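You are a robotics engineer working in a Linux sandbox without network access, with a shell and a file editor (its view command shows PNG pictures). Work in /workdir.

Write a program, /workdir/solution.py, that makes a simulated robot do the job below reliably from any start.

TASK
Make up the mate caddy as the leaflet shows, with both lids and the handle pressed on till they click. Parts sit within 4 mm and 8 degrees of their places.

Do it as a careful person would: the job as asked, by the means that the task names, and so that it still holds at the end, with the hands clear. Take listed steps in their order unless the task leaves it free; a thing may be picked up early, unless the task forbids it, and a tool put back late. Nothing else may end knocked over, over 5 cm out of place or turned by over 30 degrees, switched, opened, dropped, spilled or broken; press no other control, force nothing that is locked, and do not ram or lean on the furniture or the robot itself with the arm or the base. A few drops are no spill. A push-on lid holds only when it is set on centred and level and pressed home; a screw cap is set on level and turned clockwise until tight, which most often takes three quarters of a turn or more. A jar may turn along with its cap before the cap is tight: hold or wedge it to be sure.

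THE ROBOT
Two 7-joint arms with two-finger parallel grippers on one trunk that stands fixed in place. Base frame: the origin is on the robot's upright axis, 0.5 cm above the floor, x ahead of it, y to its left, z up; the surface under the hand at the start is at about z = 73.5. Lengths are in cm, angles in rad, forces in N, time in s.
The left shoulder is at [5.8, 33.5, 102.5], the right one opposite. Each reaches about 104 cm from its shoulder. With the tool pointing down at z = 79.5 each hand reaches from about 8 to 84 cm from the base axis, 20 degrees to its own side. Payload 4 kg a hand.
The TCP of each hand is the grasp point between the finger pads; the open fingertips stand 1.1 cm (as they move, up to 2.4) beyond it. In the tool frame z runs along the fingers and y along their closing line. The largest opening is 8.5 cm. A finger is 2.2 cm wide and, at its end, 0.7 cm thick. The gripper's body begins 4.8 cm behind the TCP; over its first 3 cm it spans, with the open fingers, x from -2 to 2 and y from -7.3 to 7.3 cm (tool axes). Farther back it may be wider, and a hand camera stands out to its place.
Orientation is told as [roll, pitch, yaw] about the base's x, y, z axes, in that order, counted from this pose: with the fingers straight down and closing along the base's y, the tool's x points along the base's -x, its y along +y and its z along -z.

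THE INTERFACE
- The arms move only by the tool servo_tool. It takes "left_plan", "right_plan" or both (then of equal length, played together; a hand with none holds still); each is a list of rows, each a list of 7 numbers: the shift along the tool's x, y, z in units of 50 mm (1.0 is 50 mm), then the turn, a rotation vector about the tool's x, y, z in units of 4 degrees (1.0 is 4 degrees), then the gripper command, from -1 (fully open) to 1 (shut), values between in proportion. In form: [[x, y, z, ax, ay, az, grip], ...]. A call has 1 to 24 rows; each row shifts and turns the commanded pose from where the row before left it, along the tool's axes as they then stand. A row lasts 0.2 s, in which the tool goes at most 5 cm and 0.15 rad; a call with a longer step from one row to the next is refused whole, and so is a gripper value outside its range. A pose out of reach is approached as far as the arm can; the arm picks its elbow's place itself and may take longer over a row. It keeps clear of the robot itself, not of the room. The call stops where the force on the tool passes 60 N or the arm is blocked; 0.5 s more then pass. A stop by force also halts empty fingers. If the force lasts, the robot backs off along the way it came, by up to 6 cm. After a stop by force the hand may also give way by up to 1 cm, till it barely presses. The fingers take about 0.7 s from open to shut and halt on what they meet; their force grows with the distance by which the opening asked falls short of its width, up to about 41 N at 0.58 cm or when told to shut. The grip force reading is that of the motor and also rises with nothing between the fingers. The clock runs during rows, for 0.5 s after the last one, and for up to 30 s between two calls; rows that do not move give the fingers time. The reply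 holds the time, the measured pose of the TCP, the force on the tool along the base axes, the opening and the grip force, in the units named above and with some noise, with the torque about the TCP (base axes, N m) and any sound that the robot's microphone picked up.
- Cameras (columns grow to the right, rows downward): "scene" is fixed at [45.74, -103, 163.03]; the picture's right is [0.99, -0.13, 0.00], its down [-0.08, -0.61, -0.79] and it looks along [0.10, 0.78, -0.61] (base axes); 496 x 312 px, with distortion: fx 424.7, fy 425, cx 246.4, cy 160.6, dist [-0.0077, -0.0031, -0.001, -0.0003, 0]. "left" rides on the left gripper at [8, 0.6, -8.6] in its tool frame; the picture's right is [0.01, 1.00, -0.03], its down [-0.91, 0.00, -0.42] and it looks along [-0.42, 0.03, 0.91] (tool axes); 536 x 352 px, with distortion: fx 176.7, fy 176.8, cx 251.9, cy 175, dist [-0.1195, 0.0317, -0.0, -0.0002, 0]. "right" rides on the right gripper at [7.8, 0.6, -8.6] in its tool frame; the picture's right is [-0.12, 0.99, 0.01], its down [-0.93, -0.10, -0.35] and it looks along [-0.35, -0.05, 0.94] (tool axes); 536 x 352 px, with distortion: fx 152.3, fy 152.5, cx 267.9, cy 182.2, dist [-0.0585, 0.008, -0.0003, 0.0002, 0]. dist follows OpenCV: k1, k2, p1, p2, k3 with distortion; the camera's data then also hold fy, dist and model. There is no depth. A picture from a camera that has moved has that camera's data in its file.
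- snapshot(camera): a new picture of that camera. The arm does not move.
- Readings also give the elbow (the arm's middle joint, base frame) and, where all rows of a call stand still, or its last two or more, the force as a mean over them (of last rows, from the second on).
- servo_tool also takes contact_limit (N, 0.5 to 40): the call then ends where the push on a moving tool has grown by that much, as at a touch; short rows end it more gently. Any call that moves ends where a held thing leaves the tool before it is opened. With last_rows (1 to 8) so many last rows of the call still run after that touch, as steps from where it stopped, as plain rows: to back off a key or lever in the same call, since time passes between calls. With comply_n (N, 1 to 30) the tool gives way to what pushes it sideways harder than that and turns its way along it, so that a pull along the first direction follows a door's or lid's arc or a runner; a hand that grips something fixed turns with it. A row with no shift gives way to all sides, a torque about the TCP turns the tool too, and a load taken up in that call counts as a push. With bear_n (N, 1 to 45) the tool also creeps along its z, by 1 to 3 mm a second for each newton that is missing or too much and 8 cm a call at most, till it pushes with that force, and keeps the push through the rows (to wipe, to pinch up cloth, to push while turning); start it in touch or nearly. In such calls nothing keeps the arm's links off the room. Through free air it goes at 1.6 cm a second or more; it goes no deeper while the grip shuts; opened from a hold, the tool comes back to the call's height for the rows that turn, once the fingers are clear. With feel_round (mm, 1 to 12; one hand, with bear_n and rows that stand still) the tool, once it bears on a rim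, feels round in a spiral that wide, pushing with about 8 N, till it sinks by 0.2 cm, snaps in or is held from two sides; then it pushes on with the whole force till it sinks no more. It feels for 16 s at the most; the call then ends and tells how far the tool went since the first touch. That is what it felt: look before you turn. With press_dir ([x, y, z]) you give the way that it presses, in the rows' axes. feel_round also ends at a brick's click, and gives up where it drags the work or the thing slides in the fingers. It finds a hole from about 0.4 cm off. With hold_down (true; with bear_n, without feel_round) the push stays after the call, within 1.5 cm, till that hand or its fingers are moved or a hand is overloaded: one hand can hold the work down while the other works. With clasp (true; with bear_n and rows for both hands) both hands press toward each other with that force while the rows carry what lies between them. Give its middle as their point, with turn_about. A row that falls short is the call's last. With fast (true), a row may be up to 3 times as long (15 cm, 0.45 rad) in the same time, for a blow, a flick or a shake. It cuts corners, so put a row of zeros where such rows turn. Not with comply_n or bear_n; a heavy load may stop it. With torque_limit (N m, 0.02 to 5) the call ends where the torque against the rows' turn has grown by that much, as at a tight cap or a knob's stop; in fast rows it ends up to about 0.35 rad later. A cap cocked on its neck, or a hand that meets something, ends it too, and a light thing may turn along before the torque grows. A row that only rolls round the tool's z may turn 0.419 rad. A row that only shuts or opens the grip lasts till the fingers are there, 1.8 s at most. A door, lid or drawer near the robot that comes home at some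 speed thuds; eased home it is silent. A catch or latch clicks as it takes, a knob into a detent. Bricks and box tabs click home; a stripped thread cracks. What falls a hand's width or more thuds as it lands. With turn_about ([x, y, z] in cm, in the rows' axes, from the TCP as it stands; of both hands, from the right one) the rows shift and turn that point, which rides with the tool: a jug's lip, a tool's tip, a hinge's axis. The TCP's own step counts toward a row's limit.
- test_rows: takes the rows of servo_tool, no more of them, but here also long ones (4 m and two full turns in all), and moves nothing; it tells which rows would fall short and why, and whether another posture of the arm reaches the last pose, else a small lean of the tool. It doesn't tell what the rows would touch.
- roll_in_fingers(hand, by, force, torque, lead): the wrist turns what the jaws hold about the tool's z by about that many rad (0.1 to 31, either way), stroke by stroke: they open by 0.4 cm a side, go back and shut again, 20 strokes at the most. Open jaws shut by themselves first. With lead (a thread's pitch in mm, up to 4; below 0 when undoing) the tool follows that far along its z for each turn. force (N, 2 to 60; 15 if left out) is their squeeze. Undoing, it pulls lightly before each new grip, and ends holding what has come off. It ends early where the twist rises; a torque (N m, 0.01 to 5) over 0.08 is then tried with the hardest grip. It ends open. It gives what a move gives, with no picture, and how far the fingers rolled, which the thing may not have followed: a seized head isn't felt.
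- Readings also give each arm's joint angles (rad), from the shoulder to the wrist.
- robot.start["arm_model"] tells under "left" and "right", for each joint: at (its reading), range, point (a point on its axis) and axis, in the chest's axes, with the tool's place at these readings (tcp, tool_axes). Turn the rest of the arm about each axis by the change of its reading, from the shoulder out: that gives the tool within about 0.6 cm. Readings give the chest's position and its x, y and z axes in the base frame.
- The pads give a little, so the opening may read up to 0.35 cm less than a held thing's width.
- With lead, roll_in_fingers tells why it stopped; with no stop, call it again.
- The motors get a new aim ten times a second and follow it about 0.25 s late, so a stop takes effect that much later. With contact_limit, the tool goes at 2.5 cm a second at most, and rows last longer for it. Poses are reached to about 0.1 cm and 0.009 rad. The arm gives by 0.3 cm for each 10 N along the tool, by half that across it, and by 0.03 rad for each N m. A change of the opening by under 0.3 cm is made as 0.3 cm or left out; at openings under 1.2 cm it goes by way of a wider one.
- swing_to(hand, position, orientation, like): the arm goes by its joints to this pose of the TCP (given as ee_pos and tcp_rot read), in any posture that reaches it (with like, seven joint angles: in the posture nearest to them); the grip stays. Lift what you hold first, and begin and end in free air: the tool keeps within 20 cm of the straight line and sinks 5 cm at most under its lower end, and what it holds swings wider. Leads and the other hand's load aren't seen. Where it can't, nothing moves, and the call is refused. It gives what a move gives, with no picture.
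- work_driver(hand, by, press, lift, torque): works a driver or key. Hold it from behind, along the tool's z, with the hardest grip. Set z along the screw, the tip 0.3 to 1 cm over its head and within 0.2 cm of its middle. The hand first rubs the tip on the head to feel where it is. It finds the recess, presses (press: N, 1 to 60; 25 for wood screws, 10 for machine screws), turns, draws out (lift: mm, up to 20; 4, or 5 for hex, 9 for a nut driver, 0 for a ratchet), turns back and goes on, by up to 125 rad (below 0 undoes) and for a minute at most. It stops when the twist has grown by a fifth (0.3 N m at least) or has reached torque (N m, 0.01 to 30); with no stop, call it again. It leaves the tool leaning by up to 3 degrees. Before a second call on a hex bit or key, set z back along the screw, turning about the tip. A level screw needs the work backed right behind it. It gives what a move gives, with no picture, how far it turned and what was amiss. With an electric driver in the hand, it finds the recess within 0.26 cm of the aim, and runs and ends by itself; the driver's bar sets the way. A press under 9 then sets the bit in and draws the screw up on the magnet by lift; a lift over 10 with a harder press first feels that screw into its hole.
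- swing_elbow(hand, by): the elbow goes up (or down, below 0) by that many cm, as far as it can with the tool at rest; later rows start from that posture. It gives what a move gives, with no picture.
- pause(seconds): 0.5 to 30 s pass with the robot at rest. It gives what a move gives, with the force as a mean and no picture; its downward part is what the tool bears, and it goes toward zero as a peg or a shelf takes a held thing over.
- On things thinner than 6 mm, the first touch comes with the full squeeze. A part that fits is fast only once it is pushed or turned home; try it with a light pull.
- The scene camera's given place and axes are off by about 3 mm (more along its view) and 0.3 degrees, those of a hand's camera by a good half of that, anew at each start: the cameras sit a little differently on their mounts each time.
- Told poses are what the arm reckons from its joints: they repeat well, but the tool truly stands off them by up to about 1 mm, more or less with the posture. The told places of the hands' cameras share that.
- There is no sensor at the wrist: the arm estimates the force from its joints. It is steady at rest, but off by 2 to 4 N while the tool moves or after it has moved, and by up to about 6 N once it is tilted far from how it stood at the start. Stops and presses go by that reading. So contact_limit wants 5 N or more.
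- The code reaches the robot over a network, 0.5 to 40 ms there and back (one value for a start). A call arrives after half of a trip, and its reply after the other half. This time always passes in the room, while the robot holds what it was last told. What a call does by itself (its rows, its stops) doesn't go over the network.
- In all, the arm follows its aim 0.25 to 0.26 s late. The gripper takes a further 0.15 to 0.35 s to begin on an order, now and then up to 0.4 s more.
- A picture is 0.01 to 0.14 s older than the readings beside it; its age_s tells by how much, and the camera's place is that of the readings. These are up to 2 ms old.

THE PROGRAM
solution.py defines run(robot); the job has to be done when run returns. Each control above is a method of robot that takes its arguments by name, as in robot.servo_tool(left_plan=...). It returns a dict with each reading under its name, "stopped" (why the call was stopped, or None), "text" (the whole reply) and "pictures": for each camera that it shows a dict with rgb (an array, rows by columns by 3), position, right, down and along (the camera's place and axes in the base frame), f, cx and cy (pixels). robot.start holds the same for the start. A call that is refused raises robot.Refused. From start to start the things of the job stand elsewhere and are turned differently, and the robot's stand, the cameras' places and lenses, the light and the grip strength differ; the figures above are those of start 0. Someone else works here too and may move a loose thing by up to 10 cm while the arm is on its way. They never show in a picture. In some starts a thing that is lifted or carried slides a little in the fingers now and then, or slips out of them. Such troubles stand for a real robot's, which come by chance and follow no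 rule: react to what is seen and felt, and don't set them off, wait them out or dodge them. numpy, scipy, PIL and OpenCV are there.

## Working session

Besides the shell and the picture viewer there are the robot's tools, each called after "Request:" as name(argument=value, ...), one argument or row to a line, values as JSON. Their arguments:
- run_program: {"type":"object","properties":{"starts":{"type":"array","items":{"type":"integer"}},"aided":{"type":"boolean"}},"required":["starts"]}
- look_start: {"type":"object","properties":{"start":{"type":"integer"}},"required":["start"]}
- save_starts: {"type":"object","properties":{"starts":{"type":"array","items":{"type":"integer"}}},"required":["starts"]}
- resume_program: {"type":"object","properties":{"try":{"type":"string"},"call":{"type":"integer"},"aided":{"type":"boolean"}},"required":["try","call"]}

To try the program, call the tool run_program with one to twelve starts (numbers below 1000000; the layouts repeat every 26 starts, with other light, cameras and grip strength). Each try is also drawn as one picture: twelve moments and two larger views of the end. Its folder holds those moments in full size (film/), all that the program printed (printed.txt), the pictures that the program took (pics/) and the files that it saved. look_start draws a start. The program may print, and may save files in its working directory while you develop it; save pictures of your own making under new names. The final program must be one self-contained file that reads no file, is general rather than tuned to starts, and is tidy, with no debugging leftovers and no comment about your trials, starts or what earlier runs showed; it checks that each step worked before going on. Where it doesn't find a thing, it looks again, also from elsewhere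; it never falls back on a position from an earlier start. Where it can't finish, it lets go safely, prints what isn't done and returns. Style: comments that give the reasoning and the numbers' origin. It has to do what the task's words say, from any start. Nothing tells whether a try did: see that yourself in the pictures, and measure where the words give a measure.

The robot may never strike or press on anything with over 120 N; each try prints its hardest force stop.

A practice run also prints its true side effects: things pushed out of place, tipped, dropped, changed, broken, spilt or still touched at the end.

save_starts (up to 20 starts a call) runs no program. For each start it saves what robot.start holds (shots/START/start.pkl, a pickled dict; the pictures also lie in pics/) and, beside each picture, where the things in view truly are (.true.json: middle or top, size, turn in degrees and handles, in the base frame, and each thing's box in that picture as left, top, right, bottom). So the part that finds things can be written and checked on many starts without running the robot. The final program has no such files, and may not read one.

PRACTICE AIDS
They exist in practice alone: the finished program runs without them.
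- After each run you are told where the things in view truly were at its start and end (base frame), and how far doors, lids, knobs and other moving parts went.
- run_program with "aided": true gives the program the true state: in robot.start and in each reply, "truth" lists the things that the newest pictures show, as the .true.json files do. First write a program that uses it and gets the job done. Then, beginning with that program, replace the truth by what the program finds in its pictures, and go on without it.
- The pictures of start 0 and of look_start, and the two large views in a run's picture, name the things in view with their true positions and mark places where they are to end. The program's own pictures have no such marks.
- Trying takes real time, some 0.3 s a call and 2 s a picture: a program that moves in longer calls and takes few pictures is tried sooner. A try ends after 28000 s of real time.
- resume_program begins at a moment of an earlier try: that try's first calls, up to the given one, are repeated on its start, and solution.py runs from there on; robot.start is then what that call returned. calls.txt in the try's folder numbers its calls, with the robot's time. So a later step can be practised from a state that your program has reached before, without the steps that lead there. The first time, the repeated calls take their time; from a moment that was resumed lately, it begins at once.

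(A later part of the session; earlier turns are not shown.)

```bash
cd /workdir/dev && ls && wc -l src/*.py && cat build_dev.sh par.sh && cat src/a_geom.py src/b_shapes.py
```

```text
base0.py
build_aided.sh
build_dev.sh
cfg.py
close8.py
devtail.py
dims.py
drop.py
e1.py
ed.py
exp_b.py
geofit.py
lab.py
mont.py
par.sh
probe.py
probe_survey.py
s6.py
slides.py
src
sum.py
sum.sh
sumb.py
t1.py
t10.py
t11.py
t12.py
t13.py
t14.py
t15.py
t16.py
t17.py
t18.py
t19.py
t2.py
t20.py
t21.py
t22.py
t23.py
t24.py
t25.py
t26.py
t27.py
t3.py
t4.py
t5.py
t6.py
t7.py
t8.py
t9.py
truthscene.py
util.py
v1.py
v2.py
v3.py
v4.py
v5.py
v6.py
   103 src/a_geom.py
   273 src/b_shapes.py
   302 src/c_see.py
   386 src/c_then_scene.py
   224 src/d_arm.py
   425 src/e_plan.py
   380 src/f_job.py
  2093 total
cd /workdir/dev; cat src/*.py devtail.py "$@" > ../solution.py; python -c "import ast;ast.parse(open('../solution.py').read())"
export OMP_NUM_THREADS=1 OPENBLAS_NUM_THREADS=1; s=$1; shift; (python $s 0 "$@" > /tmp/o0 2>&1 & python $s 1 "$@" > /tmp/o1 2>&1; wait); cat /tmp/o0 /tmp/o1 | sort
import copy
import itertools
from contextlib import suppress
from dataclasses import dataclass, field
from functools import cache, cached_property, partial
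from typing import Callable

import cv2
import numpy as np
from scipy.sparse import csr_matrix
from scipy.sparse.csgraph import dijkstra
from scipy.spatial import ConvexHull, cKDTree
from scipy.spatial.transform import Rotation

# ----------------------------------------------------------------------------
# Poses. A pose is a 4x4 matrix; lengths are in cm, angles in rad.
# ----------------------------------------------------------------------------

DEG = np.pi / 180
EX, EY, UP = np.eye(3)


def pose(at=(0, 0, 0), axes=None):
    m = np.eye(4)
    m[:3, 3] = at
    if axes is not None:
        m[:3, :3] = axes
    return m


def turn(vector):
    return Rotation.from_rotvec(vector).as_matrix()


def turn_vector(axes):
    return Rotation.from_matrix(axes).as_rotvec()


def inverse(m):
    return pose(-m[:3, :3].T @ m[:3, 3], m[:3, :3].T)


def apply(m, points):
    """Carry points by one pose, or by each of a stack of poses."""
    points = np.asarray(points, float)
    if m.ndim == 2:
        return points @ m[:3, :3].T + m[:3, 3]
    return points @ m[:, :3, :3].transpose(0, 2, 1) + m[:, None, :3, 3]


def shifted(m, by):
    m = m.copy()
    m[..., :3, 3] += by
    return m


def nudged(m, step):
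    """Shift a pose by step[:3] and turn it about its origin by step[3:]."""
    return pose(m[:3, 3] + step[:3], turn(step[3:]) @ m[:3, :3])


def offset(m, ref):
    """The step that nudges ref into m."""
    return np.r_[m[:3, 3] - ref[:3, 3], turn_vector(m[:3, :3] @ ref[:3, :3].T)]


def either_way(m):
    return [m, m @ pose(axes=turn(UP * np.pi))]


def length(v):
    return np.linalg.norm(v, axis=-1)


def unit(v):
    v = np.asarray(v, float)
    return v / np.maximum(length(v), 1e-9)[..., None]


def lean(m):
    """Angle between a pose's z and the vertical."""
    return np.arccos(np.clip(m[..., 2, 2], -1, 1))


def tilting(a, b):
    """The least turn that takes direction a to direction b."""
    return turn(unit(np.cross(a, b)) * np.arccos(np.clip(a @ b, -1, 1)))


def spread(a, b, spacing, least=1):
    """Evenly spaced points between a and b, the ends left out."""
    a, b = np.asarray(a, float), np.asarray(b, float)
    n = max(least, int(round(length(b - a) / spacing)))
    return a + (np.arange(n)[:, None] + 0.5) / n * (b - a)


def circle(radius, spacing):
    """Points on a level circle about the origin, and the tangents there."""
    n = max(8, int(round(2 * np.pi * radius / spacing)))
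    a = np.arange(n) * 2 * np.pi / n
    return radius * np.c_[np.cos(a), np.sin(a), 0 * a], np.c_[-np.sin(a), np.cos(a), 0 * a]


# ----------------------------------------------------------------------------
# Shapes. One model serves for seeing a thing and for keeping clear of it.
# ----------------------------------------------------------------------------

def edge_table(points, tangents, face_a, face_b, sharp):
    """Rows of: point, tangent, the normals of the two faces that meet there,
    and whether it is a crease (else it shows only as an outline)."""
    columns = [np.broadcast_to(c, points.shape) for c in (points, tangents, face_a, face_b)]
    return np.c_[(*columns, np.full(len(points), float(sharp)))]


class Block:
    def __init__(self, x, y, z, place=np.eye(4)):
        low, high = np.sort([x, y, z]).T
        self.half = (high - low) / 2
        self.place = place @ pose((high + low) / 2)
        self.back = inverse(self.place)

    def distance(self, points):
        q = np.abs(apply(self.back, points)) - self.half
        return length(np.maximum(q, 0)) + np.minimum(q.max(-1), 0)

    def edges(self, spacing):
        for k, sa, sb in itertools.product(range(3), (1, -1), (1, -1)):
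            along, a, b = np.roll(np.eye(3), -k, 0) * [[1], [sa], [sb]]
            points = spread((a + b - along) * self.half, (a + b + along) * self.half, spacing)
            yield edge_table(points, along, a, b, True)


class Turned:
    """A body of revolution about its z. The profile lists (radius, height)
    from the axis at the bottom, round the outside, back to the axis."""

    CELL = 0.02  # cm; pitch of the table of distances to the profile
    FACETS = 48  # an outline is then right to 0.2 % of the radius

    def __init__(self, profile, place=np.eye(4)):
        self.profile = np.array(profile, float)
        self.place, self.back = place, inverse(place)
        self.low, self.high = self.profile.min(0), self.profile.max(0)
        ticks = [np.arange(a, b + 2 * self.CELL, self.CELL) for a, b in zip(self.low, self.high)]
        grid = np.stack(np.meshgrid(*ticks, indexing="ij"), -1)
        gap, inside = np.full(grid.shape[:2], np.inf), np.zeros(grid.shape[:2], bool)
        for a, b in zip(self.profile, self.profile[1:]):
            share = np.clip((grid - a) @ (b - a) / ((b - a) @ (b - a)), 0, 1)
            gap = np.minimum(gap, length(grid - a - share[..., None] * (b - a)))
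            if a[1] != b[1]:
                crossing = a[0] + (grid[..., 1] - a[1]) / (b[1] - a[1]) * (b[0] - a[0])
                inside ^= ((a[1] > grid[..., 1]) != (b[1] > grid[..., 1])) & (grid[..., 0] < crossing)
        self.table = np.where(inside, -gap, gap)

    def distance(self, points):
        q = apply(self.back, points)
        flat = np.stack([np.hypot(q[..., 0], q[..., 1]), q[..., 2]], -1)
        near = np.clip(flat, self.low, self.high)
        cell = np.rint((near - self.low) / self.CELL).astype(int)
        within, beyond = self.table[cell[..., 0], cell[..., 1]], length(flat - near)
        return np.where(beyond > 0, np.hypot(np.maximum(within, 0), beyond), within)

    def edges(self, spacing):
        steps = unit(np.diff(self.profile, axis=0))

        def normals(step, radial):
            return step[1] * radial - step[0] * UP

        for (r, z), before, after in zip(self.profile[1:-1], steps, steps[1:]):
            points, tangents = circle(r, min(spacing, 0.4))
            yield edge_table(points + z * UP, tangents, normals(before, points / r),
                             normals(after, points / r), before @ after < np.cos(35 * DEG))
        half = turn(UP * np.pi / self.FACETS)
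        for radial in circle(1, 2 * np.pi / self.FACETS)[0]:
            for a, b, step in zip(self.profile, self.profile[1:], steps):
                if b[1] - a[1] > spacing / 2:
                    points = spread(a[0] * radial + a[1] * UP, b[0] * radial + b[1] * UP, spacing)
                    yield edge_table(points, step[0] * radial + step[1] * UP,
                                     normals(step, half @ radial), normals(step, half.T @ radial), False)


def rod(radius, low, high, place=np.eye(4)):
    return Turned([(0, low), (radius, low), (radius, high), (0, high)], place)


class Shape:
    """Solids less hollows, with sample points along all of its edges."""

    def __init__(self, solids, hollows=(), spacing=0.4, marks=()):
        self.solids, self.hollows = solids, hollows
        tables = list(marks)
        for body in (*solids, *hollows):
            rows = np.vstack(list(body.edges(spacing)))
            rows[:, :3] = apply(body.place, rows[:, :3])
            rows[:, 3:12] = (rows[:, 3:12].reshape(-1, 3) @ body.place[:3, :3].T).reshape(-1, 9)
            if body in hollows:  # its rims lie where it breaks out of the first solid
                levels = np.clip(rows[:, 2], 0, 2 * solids[0].half[2])
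                kept = (levels == rows[:, 2]) | (rows[:, 5] == 0)
                rows[:, 2] = levels
                rows = rows[kept]
            if isinstance(body, Block) or body in hollows:
                rows = self.true_edges(rows)
            tables.append(rows)
        rows = np.vstack(tables)
        self.points, self.tangents, self.face_a, self.face_b = np.split(rows[:, :12], 4, 1)
        self.sharp = rows[:, 12] > 0
        self.low, self.high = self.points.min(0), self.points.max(0)
        self.middle = (self.low + self.high) / 2
        self.skin = self.points[np.unique(np.rint(self.points / 1.5), axis=0, return_index=True)[1]]

    def true_edges(self, rows):
        """Where bodies join, many of their right-angled edges are none of the
        whole. A true one has material in one or three of its four quarters."""
        signs = np.array([(1, 1), (1, -1), (-1, 1), (-1, -1)])
        filled = np.array([self.distance(rows[:, :3] + 0.06 * (a * rows[:, 6:9] + b * rows[:, 9:12])) < 0
                           for a, b in signs])
        count = filled.sum(0)
        outward = np.where((count == 1)[:, None], -signs[filled.argmax(0)], signs[filled.argmin(0)])
        rows[:, 6:12] *= np.repeat(outward, 3, 1)
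        return rows[count % 2 == 1]

    def distance(self, points):
        d = np.min([body.distance(points) for body in self.solids], 0)
        for body in self.hollows:
            d = np.maximum(d, -body.distance(points))
        return d

    def facing(self, eyes):
        """For each eye: which samples lie on an outline, and which on a crease
        that is turned towards it."""
        a = eyes @ self.face_a.T > (self.points * self.face_a).sum(1)
        b = eyes @ self.face_b.T > (self.points * self.face_b).sum(1)
        return a != b, a & b & self.sharp

    def hides(self, points, eye):
        """Which lines of sight from the points to the eye pass through it."""
        way = unit(eye - points)
        way[way == 0] = 1e-9
        ends = np.sort([(self.low - points) / way, (self.high - points) / way], 0)
        first = np.maximum(ends[0].max(1), 0.1)
        last = np.minimum(ends[1].min(1), length(eye - points))
        if not (first < last).any():
            return first < last
        pace = 0.15  # less than the thinnest wall
        ray, k = np.nonzero(np.arange(0, np.max(last - first), pace) < (last - first)[:, None])
        struck = self.distance(points[ray] + (first[ray] + k * pace)[:, None] * way[ray]) < -0.025
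        return np.bincount(ray[struck], minlength=len(points)) > 0


# The parts at scale 1, measured in close pictures; the set as a whole comes
# some percent larger or smaller. Each has its origin in the middle of its
# underside. The box's x points to the end with the tube, the plate's x to the
# large well.
WELLS = [(-7.47, 2.68), (-0.38, 2.68), (7.0, 2.95)]  # x and radius
TUBE = np.array([8.5, -6.25, 0])
FLOOR, LEDGE, WALL = 0.8, 3.6, 5.0  # heights in the box
TIN_HEIGHT, PLUG = 7.8, 0.7  # a lid's plug goes that far into its tin
BAR_HEIGHT, SOCKET_FLOOR = 16.0, 1.4
BOARD_HEIGHT = 1.2
SPINE_HEIGHT = 0.7  # of the bar that joins the two ribs of the plate's rest

BOX = Shape(
    [Block((-12.4, 12.4), (-5.2, 5.2), (0, WALL)),
     Block((-13.7, 13.7), (-1.33, 1.33), (1.0, WALL)),
     Turned([(0, 0), (1.05, 0), (1.05, 6), (0.75, 6), (0.75, FLOOR), (0, FLOOR)], pose(TUBE))],
    [Block((-11.7, 11.7), (-4.5, 4.5), (LEDGE, 9)),
     *(Block((-10.9, 10.9), (-4.5, 4.5), z) for z in ((FLOOR, 9), (LEDGE - 0.5, LEDGE))),
     *(Block((12.65 * end, 13.45 * end), (-1.1, 1.1), (SOCKET_FLOOR, 9)) for end in (1, -1))],
    spacing=0.5)
PLATE = Shape([Block((-11.53, 11.53), (-4.33, 4.33), (0, 0.6))],
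              [rod(r, -2, 3, pose(x * EX)) for x, r in WELLS], spacing=0.5)
TIN = Shape([Turned([(0, 0), (2.4, 0), (2.6, 0.25), (2.6, TIN_HEIGHT), (2.4, TIN_HEIGHT),
                     (2.4, 0.3), (0, 0.3)])])
LID = Shape([Turned([(0, 0), (2.05, 0), (2.28, 0.25), (2.28, PLUG), (2.7, PLUG), (2.7, 1.05), (0.77, 1.25),
                     (0.79, 2.68), (0.69, 2.8), (0, 2.8)])], spacing=0.25)


def collar_mark(radius, height):
    points, tangents = circle(radius, 0.4)
    return edge_table(points + height * UP, tangents, points / radius, points / radius, True)


GOURD = Shape([Turned([(0, 0), (1.7, 0), (2.62, 1.6), (2.87, 3.4), (2.6, 5.4), (2.34, 6.4), (2.5, 7.8),
                       (2.15, 7.8), (2.0, 6.4), (2.4, 3.4), (2.1, 1.8), (1.3, 0.8), (0, 0.3)])],
              marks=[collar_mark(2.35, 6.4)])
# Its steel mirrors what is round it, so the outline of its amber grip is made to count four times.
BOMBILLA = Shape([Turned([(0, 0), (0.3, 0), (0.58, 0.45), (0.58, 3.2), (0.35, 3.65), (0.35, 9.4), (0.62, 9.85),
                          (0.62, 11.6), (0.52, 11.85), (0.35, 12.0), (0.35, 15.5), (0, 15.5)])], spacing=0.3,
                 marks=[rows for rows in rod(0.62, 9.85, 11.6).edges(0.1) if not rows[0, 12]])
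HANDLE = Shape([*(Block((12.8 * end, 13.3 * end), (-0.95, 0.95), (0, 17)) for end in (1, -1)),
                rod(0.9, -12.8, 12.8, pose(BAR_HEIGHT * UP, turn(EY * np.pi / 2)))], spacing=0.6)
BOARD = Shape([Block((-14.5, 14.5), (-6.5, 6.5), (0, BOARD_HEIGHT))], spacing=0.8)
# What keeps the handle and the bombilla upright on the board, in their own axes.
HOLDERS = {HANDLE: Shape([Block((12.2 * end, 13.9 * end), (-1.5, 1.5), (0, 1.7)) for end in (1, -1)]),
           BOMBILLA: Shape([Turned([(0, -0.2), (1.3, -0.2), (1.3, 4.0), (0.8, 4.0), (0.8, 0), (0, 0)])])}
SHEET = pose(0.5 * UP, turn(-EX * 30 * DEG))  # the leaflet leans back on its stand
LEAFLET = Shape([Block((-20.6, 20.6), (0, 0.3), (0, 29.4), SHEET)], spacing=1.5)

# How they come to lie when they topple. A lid then rests on its knob and its rim.
ON_SIDE = turn(EY * np.pi / 2)
TOPPLED = {TIN: ON_SIDE, GOURD: ON_SIDE, BOMBILLA: ON_SIDE, HANDLE: turn(EX * np.pi / 2), LID: turn(EY * 139 * DEG)}
ASLANT = turn(EY * 42 * DEG)  # no hand can turn it all the way back, but from here it drops onto its plug
# How they may be tilted after a fall, leaning on something.
TUMBLES = {shape: turn(DEG * np.array([EX * a for a in rolls] + [EY * a for a in pitches]))
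           for shape, rolls, pitches in ((PLATE, (0, 18, -18, 36, -36, 60, -60), (7, -7, 15, -15)),
                                         (HANDLE, range(0, 106, 15), (8, -8)), (TIN, (), (0, 25, 60, 90, 120)),
                                         (GOURD, (), (0, 25, 60, 90, 120, 180)), (BOMBILLA, (), np.linspace(0, 135, 13)),
                                         (LID, (), (0, 20, 50, 80, 110, 139, 180)))}

GREEN, DARK, PALE, WOOD, AMBER, WHITE, ODD, TABLE = range(8)  # tints; steel is only unlike what is round it


class Patch:
    """A part of a shape that has one tint: points in it, and in the air round it."""

    def __init__(self, tint, body):
        self.skin = apply(body.place, np.vstack(list(body.edges(1.0)))[:, :3])
        points = np.random.default_rng(0).uniform(self.skin.min(0) - 1.5, self.skin.max(0) + 1.5, (30000, 3))
        gaps = body.distance(points)
        self.tint = tint
        self.solid, self.air = self.scatter(points[gaps < -0.1], 28), self.scatter(points[abs(gaps - 1.3) < 0.2], 60)
        self.outward = unit(np.stack([body.distance(self.air + e) - body.distance(self.air - e)
                                      for e in 0.2 * np.eye(3)], -1))

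    @staticmethod
    def scatter(points, count):
        chosen, gaps = [], np.full(len(points), np.inf)
        for _ in range(count):
            chosen.append(points[gaps.argmax()])
            gaps = np.minimum(gaps, length(points - chosen[-1]))
        return np.array(chosen)


class Thing:
    """A thing on the table. Its pose is None while it isn't known."""

    def __init__(self, name, shape, *patches):
        self.name, self.shape, self.patches = name, shape, patches
        self.round = isinstance(shape.solids[0], Turned)
        self.pose, self.scale = None, 1.0
        self.seated = False

    def own(self, points, at=None):
        """Points of the room in the shape's own axes and units."""
        return apply(inverse(self.pose if at is None else at), points) / self.scale

    def distance(self, points, within=4.0):
        """Distance to its surface; from `within` on, only a lower bound."""
        q = self.own(points)
        d = length(q - np.clip(q, self.shape.low, self.shape.high))
        near = d < within
        d[near] = np.maximum(self.shape.distance(q[near]), np.where(d[near] > 0, d[near], -np.inf))
        return d * self.scale

    def skin(self, at):
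        return apply(at, self.shape.skin * self.scale)

    def bottom(self, at):
        return apply(at, self.shape.points * self.scale)[:, 2].min()

    def apart(self, a, b):
        """How far its ends move from pose a to pose b."""
        ends = np.array(list(itertools.product(*zip(self.shape.low, self.shape.high))))
        ends *= self.scale * (UP if self.round else 1)
        return length(apply(a, ends) - apply(b, ends)).max()

    def middle(self, at=None):
        return apply(self.pose if at is None else at, self.shape.middle * self.scale)

    def placed(self, axes, spot):
        """The pose with these axes that has its middle over the spot and its bottom level with it."""
        at = pose(spot - self.middle(pose(axes=axes)), axes)
        return shifted(at, (spot[2] - self.bottom(at)) * UP)
```

```bash
cd /workdir/dev && cat src/c_see.py
```

```text
# ----------------------------------------------------------------------------
# Seeing. Colours tell roughly where a thing is; its exact pose is the one at
# which the edges of its model fall on edges in the pictures.
# ----------------------------------------------------------------------------

def ramp(x, low, high):
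    return np.clip((x - low) / (high - low), 0, 1)


def sample(image, px, how=cv2.INTER_CUBIC):
    px = px.astype(np.float32)
    return cv2.remap(image, px[..., 0], px[..., 1], how, borderMode=cv2.BORDER_REPLICATE)


class Camera:
    def __init__(self, shift, angle):
        self.trim = np.zeros(6)  # by how much it stands off its told pose, in its own axes,
        self.doubt = np.repeat([shift, angle], 3)  # and how large that is likely to be


class View:
    """One picture, its camera's place, and what the arms cover in it."""

    def __init__(self, camera, picture, arm_balls, table):
        self.camera, self.table = camera, table
        self.posture = Camera(0.04, 0.0012)  # the error of the arm's reckoning, its own for each picture
        self.told = pose(picture["position"], np.c_[picture["right"], picture["down"], picture["along"]])
        self.take_trim()
        self.focal = np.array([picture["f"], picture.get("fy", picture["f"])])
        self.centre = np.array([picture["cx"], picture["cy"]])
        self.lens = np.array(picture.get("dist", np.zeros(5)), float)
        self.rgb = cv2.GaussianBlur(np.asarray(picture["rgb"], np.float32), (0, 0), 0.5)
        self.size = np.array(self.rgb.shape[1::-1])
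        light = cv2.GaussianBlur(self.rgb.mean(2), (0, 0), 4)[..., None] + 40
        self.slopes = [cv2.Scharr(self.rgb, -1, dx, 1 - dx, scale=1 / 32) / light for dx in (1, 0)]

        # The lens formula holds only as far out as it keeps rising.
        k1, k2, _, _, k3 = self.lens
        true = np.linspace(0, 4, 400)
        seen = np.maximum.accumulate(true * (1 + k1 * true ** 2 + k2 * true ** 4 + k3 * true ** 6))
        spots = np.stack(np.meshgrid(*(np.arange(0, n, 2) + 0.5 for n in self.size)), -1)
        spots = (spots - self.centre) / self.focal
        spots = unit(spots) * np.interp(length(spots), seen[:seen.argmax()], true[:seen.argmax()])[..., None]
        self.widest = length(spots).max()
        self.claimed = np.zeros(self.rgb.shape[:2], np.uint8)  # the pixels whose edges are accounted for
        self.arm_range = self.range_of(arm_balls, unit(np.dstack([spots, np.ones(spots.shape[:2])])))

    def take_trim(self):
        self.pose = self.told @ nudged(np.eye(4), self.camera.trim + self.posture.trim)
        self.back, self.eye = inverse(self.pose), self.pose[:3, 3]

    def range_of(self, balls, rays):
        """Along each ray, how far it is to the nearest ball."""
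        nearest = np.full(rays.shape[:2], 1e3, np.float32)
        for centre, radius in zip(apply(self.back, balls[:, :3]), balls[:, 3]):
            if length(centre) > radius + 1.5:  # else it is the camera's own housing
                along, outside = rays @ centre, centre @ centre - radius ** 2
                hit = along > np.sqrt(outside)
                nearest[hit] = np.minimum(nearest[hit], along[hit] - np.sqrt(along[hit] ** 2 - outside))
        return cv2.erode(nearest, np.ones((3, 3), np.uint8))

    def project(self, points):
        """Pixels for points of the room, and which are in view past the arms."""
        local = apply(self.back, points)
        k1, k2, p1, p2, k3 = self.lens
        depth = np.maximum(local[..., 2], 0.5)
        x, y = local[..., 0] / depth, local[..., 1] / depth
        r = np.minimum(x * x + y * y, 50)
        gain = 1 + r * (k1 + r * (k2 + r * k3)) + 2 * (p1 * y + p2 * x)
        u = (x * gain + p2 * r) * self.focal[0] + self.centre[0]
        v = (y * gain + p1 * r) * self.focal[1] + self.centre[1]
        inside = ((depth > 0.5) & (r < self.widest ** 2)
                  & (u > 2) & (v > 2) & (u < self.size[0] - 3) & (v < self.size[1] - 3))
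        arm = self.arm_range[(v * inside / 2).astype(int), (u * inside / 2).astype(int)]
        return np.stack([u, v], -1), inside & (depth * np.sqrt(1 + r) + 0.5 < arm)

    @cached_property
    def tints(self):
        """How much each pixel is of each tint. Colours are taken against the
        table's, which cancels the light and the camera's cast; the bounds lie
        between the clusters that the materials then form (log ratios)."""
        px, seen = self.project(np.mgrid[34:88:2.0, -56:48:2.0, self.table:self.table + 0.5].reshape(3, -1).T)
        ground = np.median(sample(self.rgb, px[None, seen])[0] if seen.any() else self.rgb.reshape(-1, 3), 0)
        r, g, b = np.moveaxis(np.log((self.rgb + 6) / (ground + 6)), 2, 0)
        light, red = (r + g + b) / 3, ramp(r - g, 0.04, 0.12)
        green = ramp(g - r, 0.07, 0.17) * ramp(self.rgb[..., 1], 240, 220)
        dark = red * ramp(-light - 0.8 * (r - b), 0, 0.3)
        pale = ramp(r - b, 0.08, 0.2) * ramp(r - g, 0, 0.05) * ramp(light, -0.9, -0.55)
        spots = cv2.morphologyEx(g - b, cv2.MORPH_TOPHAT, np.ones((15, 15)))  # wood is yellow too, but wider
        amber = ramp(g - b, 0.25, 0.6) * ramp(r - g, 0, 0.08) * ramp(spots, 0.08, 0.3)
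        around = cv2.medianBlur(self.rgb.astype(np.uint8), 61) + 6.0
        odd = ramp(length(np.log((self.rgb + 6) / around)), 0.08, 0.35)
        white = np.maximum(ramp(b - r - 0.2 * light, 0.03, 0.09) * (1 - red), 0.7 * odd * (1 - dark) * (1 - pale))
        white *= 1 - green
        plain = ramp(np.hypot(r - g, g - b), 0.16, 0.08) * ramp(light, -0.6, -0.4)
        return np.array([green, dark, pale, np.maximum(dark, 0.6 * pale), amber, white, odd, plain], np.float32)

    def sees(self, points, blockers):
        """Which points are in view past the arms and these things."""
        seen = self.project(points)[1]
        for thing in blockers:
            seen[seen] = ~thing.shape.hides(thing.own(points[seen]), thing.own(self.eye))
        return seen

    def visible(self, thing, blockers):
        """The numbers of the thing's edge samples that should show."""
        outline, crease = thing.shape.facing(thing.own(self.eye))
        rows = np.flatnonzero(outline | crease)
        points = apply(thing.pose, thing.shape.points[rows] * thing.scale)
        sight = unit(points - self.eye)
        end_on = np.abs((thing.shape.tangents[rows] @ thing.pose[:3, :3].T * sight).sum(1)) > 0.97
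        return rows[self.sees(points, blockers) & ~end_on]

    def less(self, things):
        """The same view, with the edges of these things accounted for."""
        view = copy.copy(self)
        view.claimed = np.zeros_like(self.claimed)
        for thing in things:
            rows = self.visible(thing, things)
            dashes = thing.shape.points[rows, None] + thing.shape.tangents[rows, None] * [[-0.3], [0.3]]
            px = self.project(apply(thing.pose, dashes * thing.scale))[0]
            cv2.polylines(view.claimed, list(np.rint(px).astype(np.int32)), False, 1, 2)
        return view


class Matches:
    """A thing's edge samples in one view, and the picture's edges that run the
    same way on a short line across each. `slack` is how far off, in cm, the
    thing is thought to be."""

    TICKS = np.arange(-15, 16)

    def __init__(self, view, thing, rows, slack):
        self.view, self.thing = view, thing
        self.points = apply(thing.pose, thing.shape.points[rows] * thing.scale)
        tangents = thing.shape.tangents[rows] @ thing.pose[:3, :3].T
        self.across = unit(np.cross(self.points - view.eye, tangents))
        px, ahead, aside = view.project(self.points + 0.01 * np.stack([0 * tangents, tangents, self.across]))[0]
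        self.claimed = sample(view.claimed, px[None], cv2.INTER_NEAREST)[0] > 0
        normal = unit(ahead - px)[:, ::-1] * (1, -1)
        zoom = ((aside - px) * normal).sum(1, keepdims=True) / 0.01  # pixels to a cm
        normal, zoom = normal * np.sign(zoom), np.maximum(np.abs(zoom), 0.1)
        blur = np.clip(slack * zoom, 0.7, 9)
        pace = np.maximum(blur / 6, 0.5)
        dx, dy = (sample(s, px[:, None] + (pace * self.TICKS)[..., None] * normal[:, None]) for s in view.slopes)
        nx, ny = normal.T.astype(np.float32)[..., None, None]
        step, skew = ((a * a) @ np.full(3, 1 / 3, np.float32) for a in (dx * nx + dy * ny, dy * nx - dx * ny))
        contrast = np.sqrt(np.maximum(step - 4 * skew, 0))[:, 1:-1]  # none left at 27 degrees askew
        before, here, after = (np.sqrt(step[:, k:k + contrast.shape[1]]) for k in range(3))
        peak = (here > before) & (here >= after)
        fine = peak * 0.5 * (after - before) / np.maximum(2 * here - before - after, 1e-6)
        self.offsets = (self.TICKS[1:-1] + fine) * pace / zoom
        # The table's mottling stays under 1 % a pixel; white against it gives 4 %.
        self.strength = peak * ramp(contrast, 0.006, 0.02) * contrast / (contrast + 0.02)
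        self.blur = blur / zoom
        # Neighbouring samples err alike, so each counts for much less than its own sharpness.
        self.noise = np.hypot(1.2 / zoom[:, 0], 0.12)

    def pulls(self, moved):
        """Once the samples have moved across by that much: how well each edge suits each."""
        return self.strength * np.exp(-0.5 * ((self.offsets - moved[:, None]) / self.blur) ** 2)

    def misses(self, moved):
        """How far each sample then is from its edge, and the weight of that."""
        pulls = self.pulls(moved)
        total = pulls.sum(1) + 1e-9
        return (pulls * (self.offsets - moved[:, None])).sum(1) / total, total / (total + 0.25) / self.noise ** 2

    def found(self):
        """For each sample, how much better a new edge lies on it than beside it."""
        on, *beside = (self.pulls(k * self.blur[:, 0]).max(1) for k in (0, -6, -3, 3, 6))
        return (on - np.mean(beside, 0)) * np.where(self.claimed, 0.3, 1)

    def by_thing(self):
        """How far the samples move across as the thing shifts, turns and grows."""
        arms = self.points - self.thing.pose[:3, 3]
        return np.c_[self.across, np.cross(arms, self.across), (arms * self.across).sum(1) / self.thing.scale]

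    def by_camera(self):
        axes = self.view.pose[:3, :3]
        return -np.c_[self.across @ axes, np.cross(self.points - self.view.eye, self.across) @ axes]


def match(thing, views, slack, blockers=()):
    shown = [(view, view.visible(thing, blockers)) for view in views]
    return [Matches(view, thing, rows, slack) for view, rows in shown if len(rows) > 2]


class Belief:
    """What is known of a pose beforehand. The doubts hold along and about the
    axes of `frame`; by default those of the room, through the thing's origin."""

    def __init__(self, at, shift, angle, frame=None, scale=1e-5):
        self.pose, frame = at, pose(at[:3, 3]) if frame is None else frame
        self.weigh = np.eye(7)
        self.weigh[:6, :6] = np.kron(np.eye(2), frame[:3, :3].T)
        self.weigh[:3, 3:6] = np.cross(frame[:3, 3] - at[:3, 3], frame[:3, :3].T)
        self.weigh /= np.r_[np.broadcast_to(shift, 3), np.broadcast_to(angle, 3), scale][:, None]

    def draws(self, count):
        """Poses scattered as widely as the doubts, in opposite pairs."""
        steps = np.linalg.solve(self.weigh, np.random.default_rng(1).normal(size=(7, count // 2))).T
        return [nudged(self.pose, sign * step[:6]) for step in steps for sign in (1, -1)]


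@dataclass(order=True)
class Sighting:
    support: float  # the share of the expected edges that were found, less chance
    pose: np.ndarray = field(compare=False)
    scale: float
    count: int  # how many edge samples were expected

    def beats(self, other):
        """Whether it is the better one by more than chance."""
        return self.support > other.support + max(0.03, (self.count + 25) ** -0.5)

    def or_better(self, rival):
        return rival if rival.beats(self) else self


FINE = 0.06  # cm; about how true the models are


def fit(thing, views, belief, start=None, slack=0.4, blockers=()):
    """Draw the thing's model onto the edges, with ever less slack."""
    trial = copy.copy(thing)
    trial.pose = belief.pose if start is None else start
    blockers = [trial if other is thing else other for other in blockers]
    slacks = np.geomspace(slack, FINE, 2 + int(np.log(slack / FINE) / 0.45))
    for k, slack in enumerate(slacks):
        if k in (0, len(slacks) - 2):
            shown = [(view, rows) for view in views if len(rows := view.visible(trial, blockers)) > 2]
        if not shown:
            return Sighting(0.0, trial.pose, trial.scale, 0)
        matches = [Matches(view, trial, rows, slack) for view, rows in shown]
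        slopes = [m.by_thing() for m in matches]
        off = np.r_[offset(trial.pose, belief.pose), trial.scale - thing.scale]
        step = np.zeros(7)
        for _ in range(4):
            curvature = belief.weigh.T @ belief.weigh
            pull = -curvature @ (off + step)
            for m, slope in zip(matches, slopes):
                miss, weight = m.misses(slope @ step)
                curvature += slope.T * weight @ slope
                pull += slope.T @ (weight * miss)
            step += np.linalg.solve(curvature, pull)
        trial.pose, trial.scale = nudged(trial.pose, step[:6]), trial.scale + step[6]
    found = np.concatenate([Matches(view, trial, rows, FINE).found() for view, rows in shown])
    if np.abs(belief.weigh @ (off + step))[:3].max() > 8:  # only the wrong edges draw it so far beyond belief
        found /= 2
    return Sighting(found.sum() / (len(found) + 25), trial.pose, trial.scale, len(found))


def take_aim(things, view):
    """The error of a far camera comes to several pixels, enough to take one edge
    for the next. So try all the ways that it may point, and keep the best."""
    view.camera.trim[:] = 0
    view.take_trim()
    turns = np.mgrid[-4:4.1:0.25, -4:4.1:0.25].reshape(2, -1).T * view.camera.doubt[3:5]
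    scores = -0.1 * length(turns / view.camera.doubt[3:5]) ** 2
    for m in (m for thing in things for m in match(thing, [view], 1.3, things)):
        m.blur /= 4
        slope = m.by_camera()[:, 3:5]
        scores += [m.pulls(slope @ step).max(1).sum() / np.sqrt(len(slope)) for step in turns]
    view.camera.trim[3:5] = turns[scores.argmax()]


def calibrate(things, views):
    """Fit the things' poses, their common scale and the cameras' true places
    all together. A camera's error turns with the hand and the things don't, so
    pictures from different sides tell them apart."""
    cameras = list(dict.fromkeys(c for view in views for c in (view.camera, view.posture)))
    columns = {owner: 1 + 6 * k + np.arange(6) for k, owner in enumerate([*things, *cameras])}
    for view in views:
        view.take_trim()
    for slack in (0.4, 0.25, 0.16, 0.1, 0.07, FINE, FINE):
        matches = [m for thing in things for m in match(thing, views, slack, things)]
        stiffness, off = np.ones(1 + 6 * len(columns)), np.zeros(1 + 6 * len(columns))
        for camera in cameras:
            stiffness[columns[camera]], off[columns[camera]] = camera.doubt ** -2, camera.trim
        for thing in things:
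            if lean(thing.pose) < 0.01:  # it stands flat on the table
                stiffness[columns[thing][3:5]] = 1e8
            stiffness[columns[thing][5]] = 100
        step = np.zeros_like(off)
        for _ in range(4):
            curvature, pull = np.diag(stiffness), -stiffness * (off + step)
            for m in matches:
                used = np.r_[columns[m.thing], 0, columns[m.view.camera], columns[m.view.posture]]
                slope = np.c_[m.by_thing(), np.tile(m.by_camera(), 2)]
                miss, weight = m.misses(slope @ step[used])
                curvature[np.ix_(used, used)] += slope.T * weight @ slope
                pull[used] += slope.T @ (weight * miss)
            step += np.linalg.solve(curvature, pull)
        for thing in things:
            thing.pose, thing.scale = nudged(thing.pose, step[columns[thing]]), thing.scale + step[0]
        for camera in cameras:
            camera.trim += step[columns[camera]]
        for view in views:
            view.take_trim()
```

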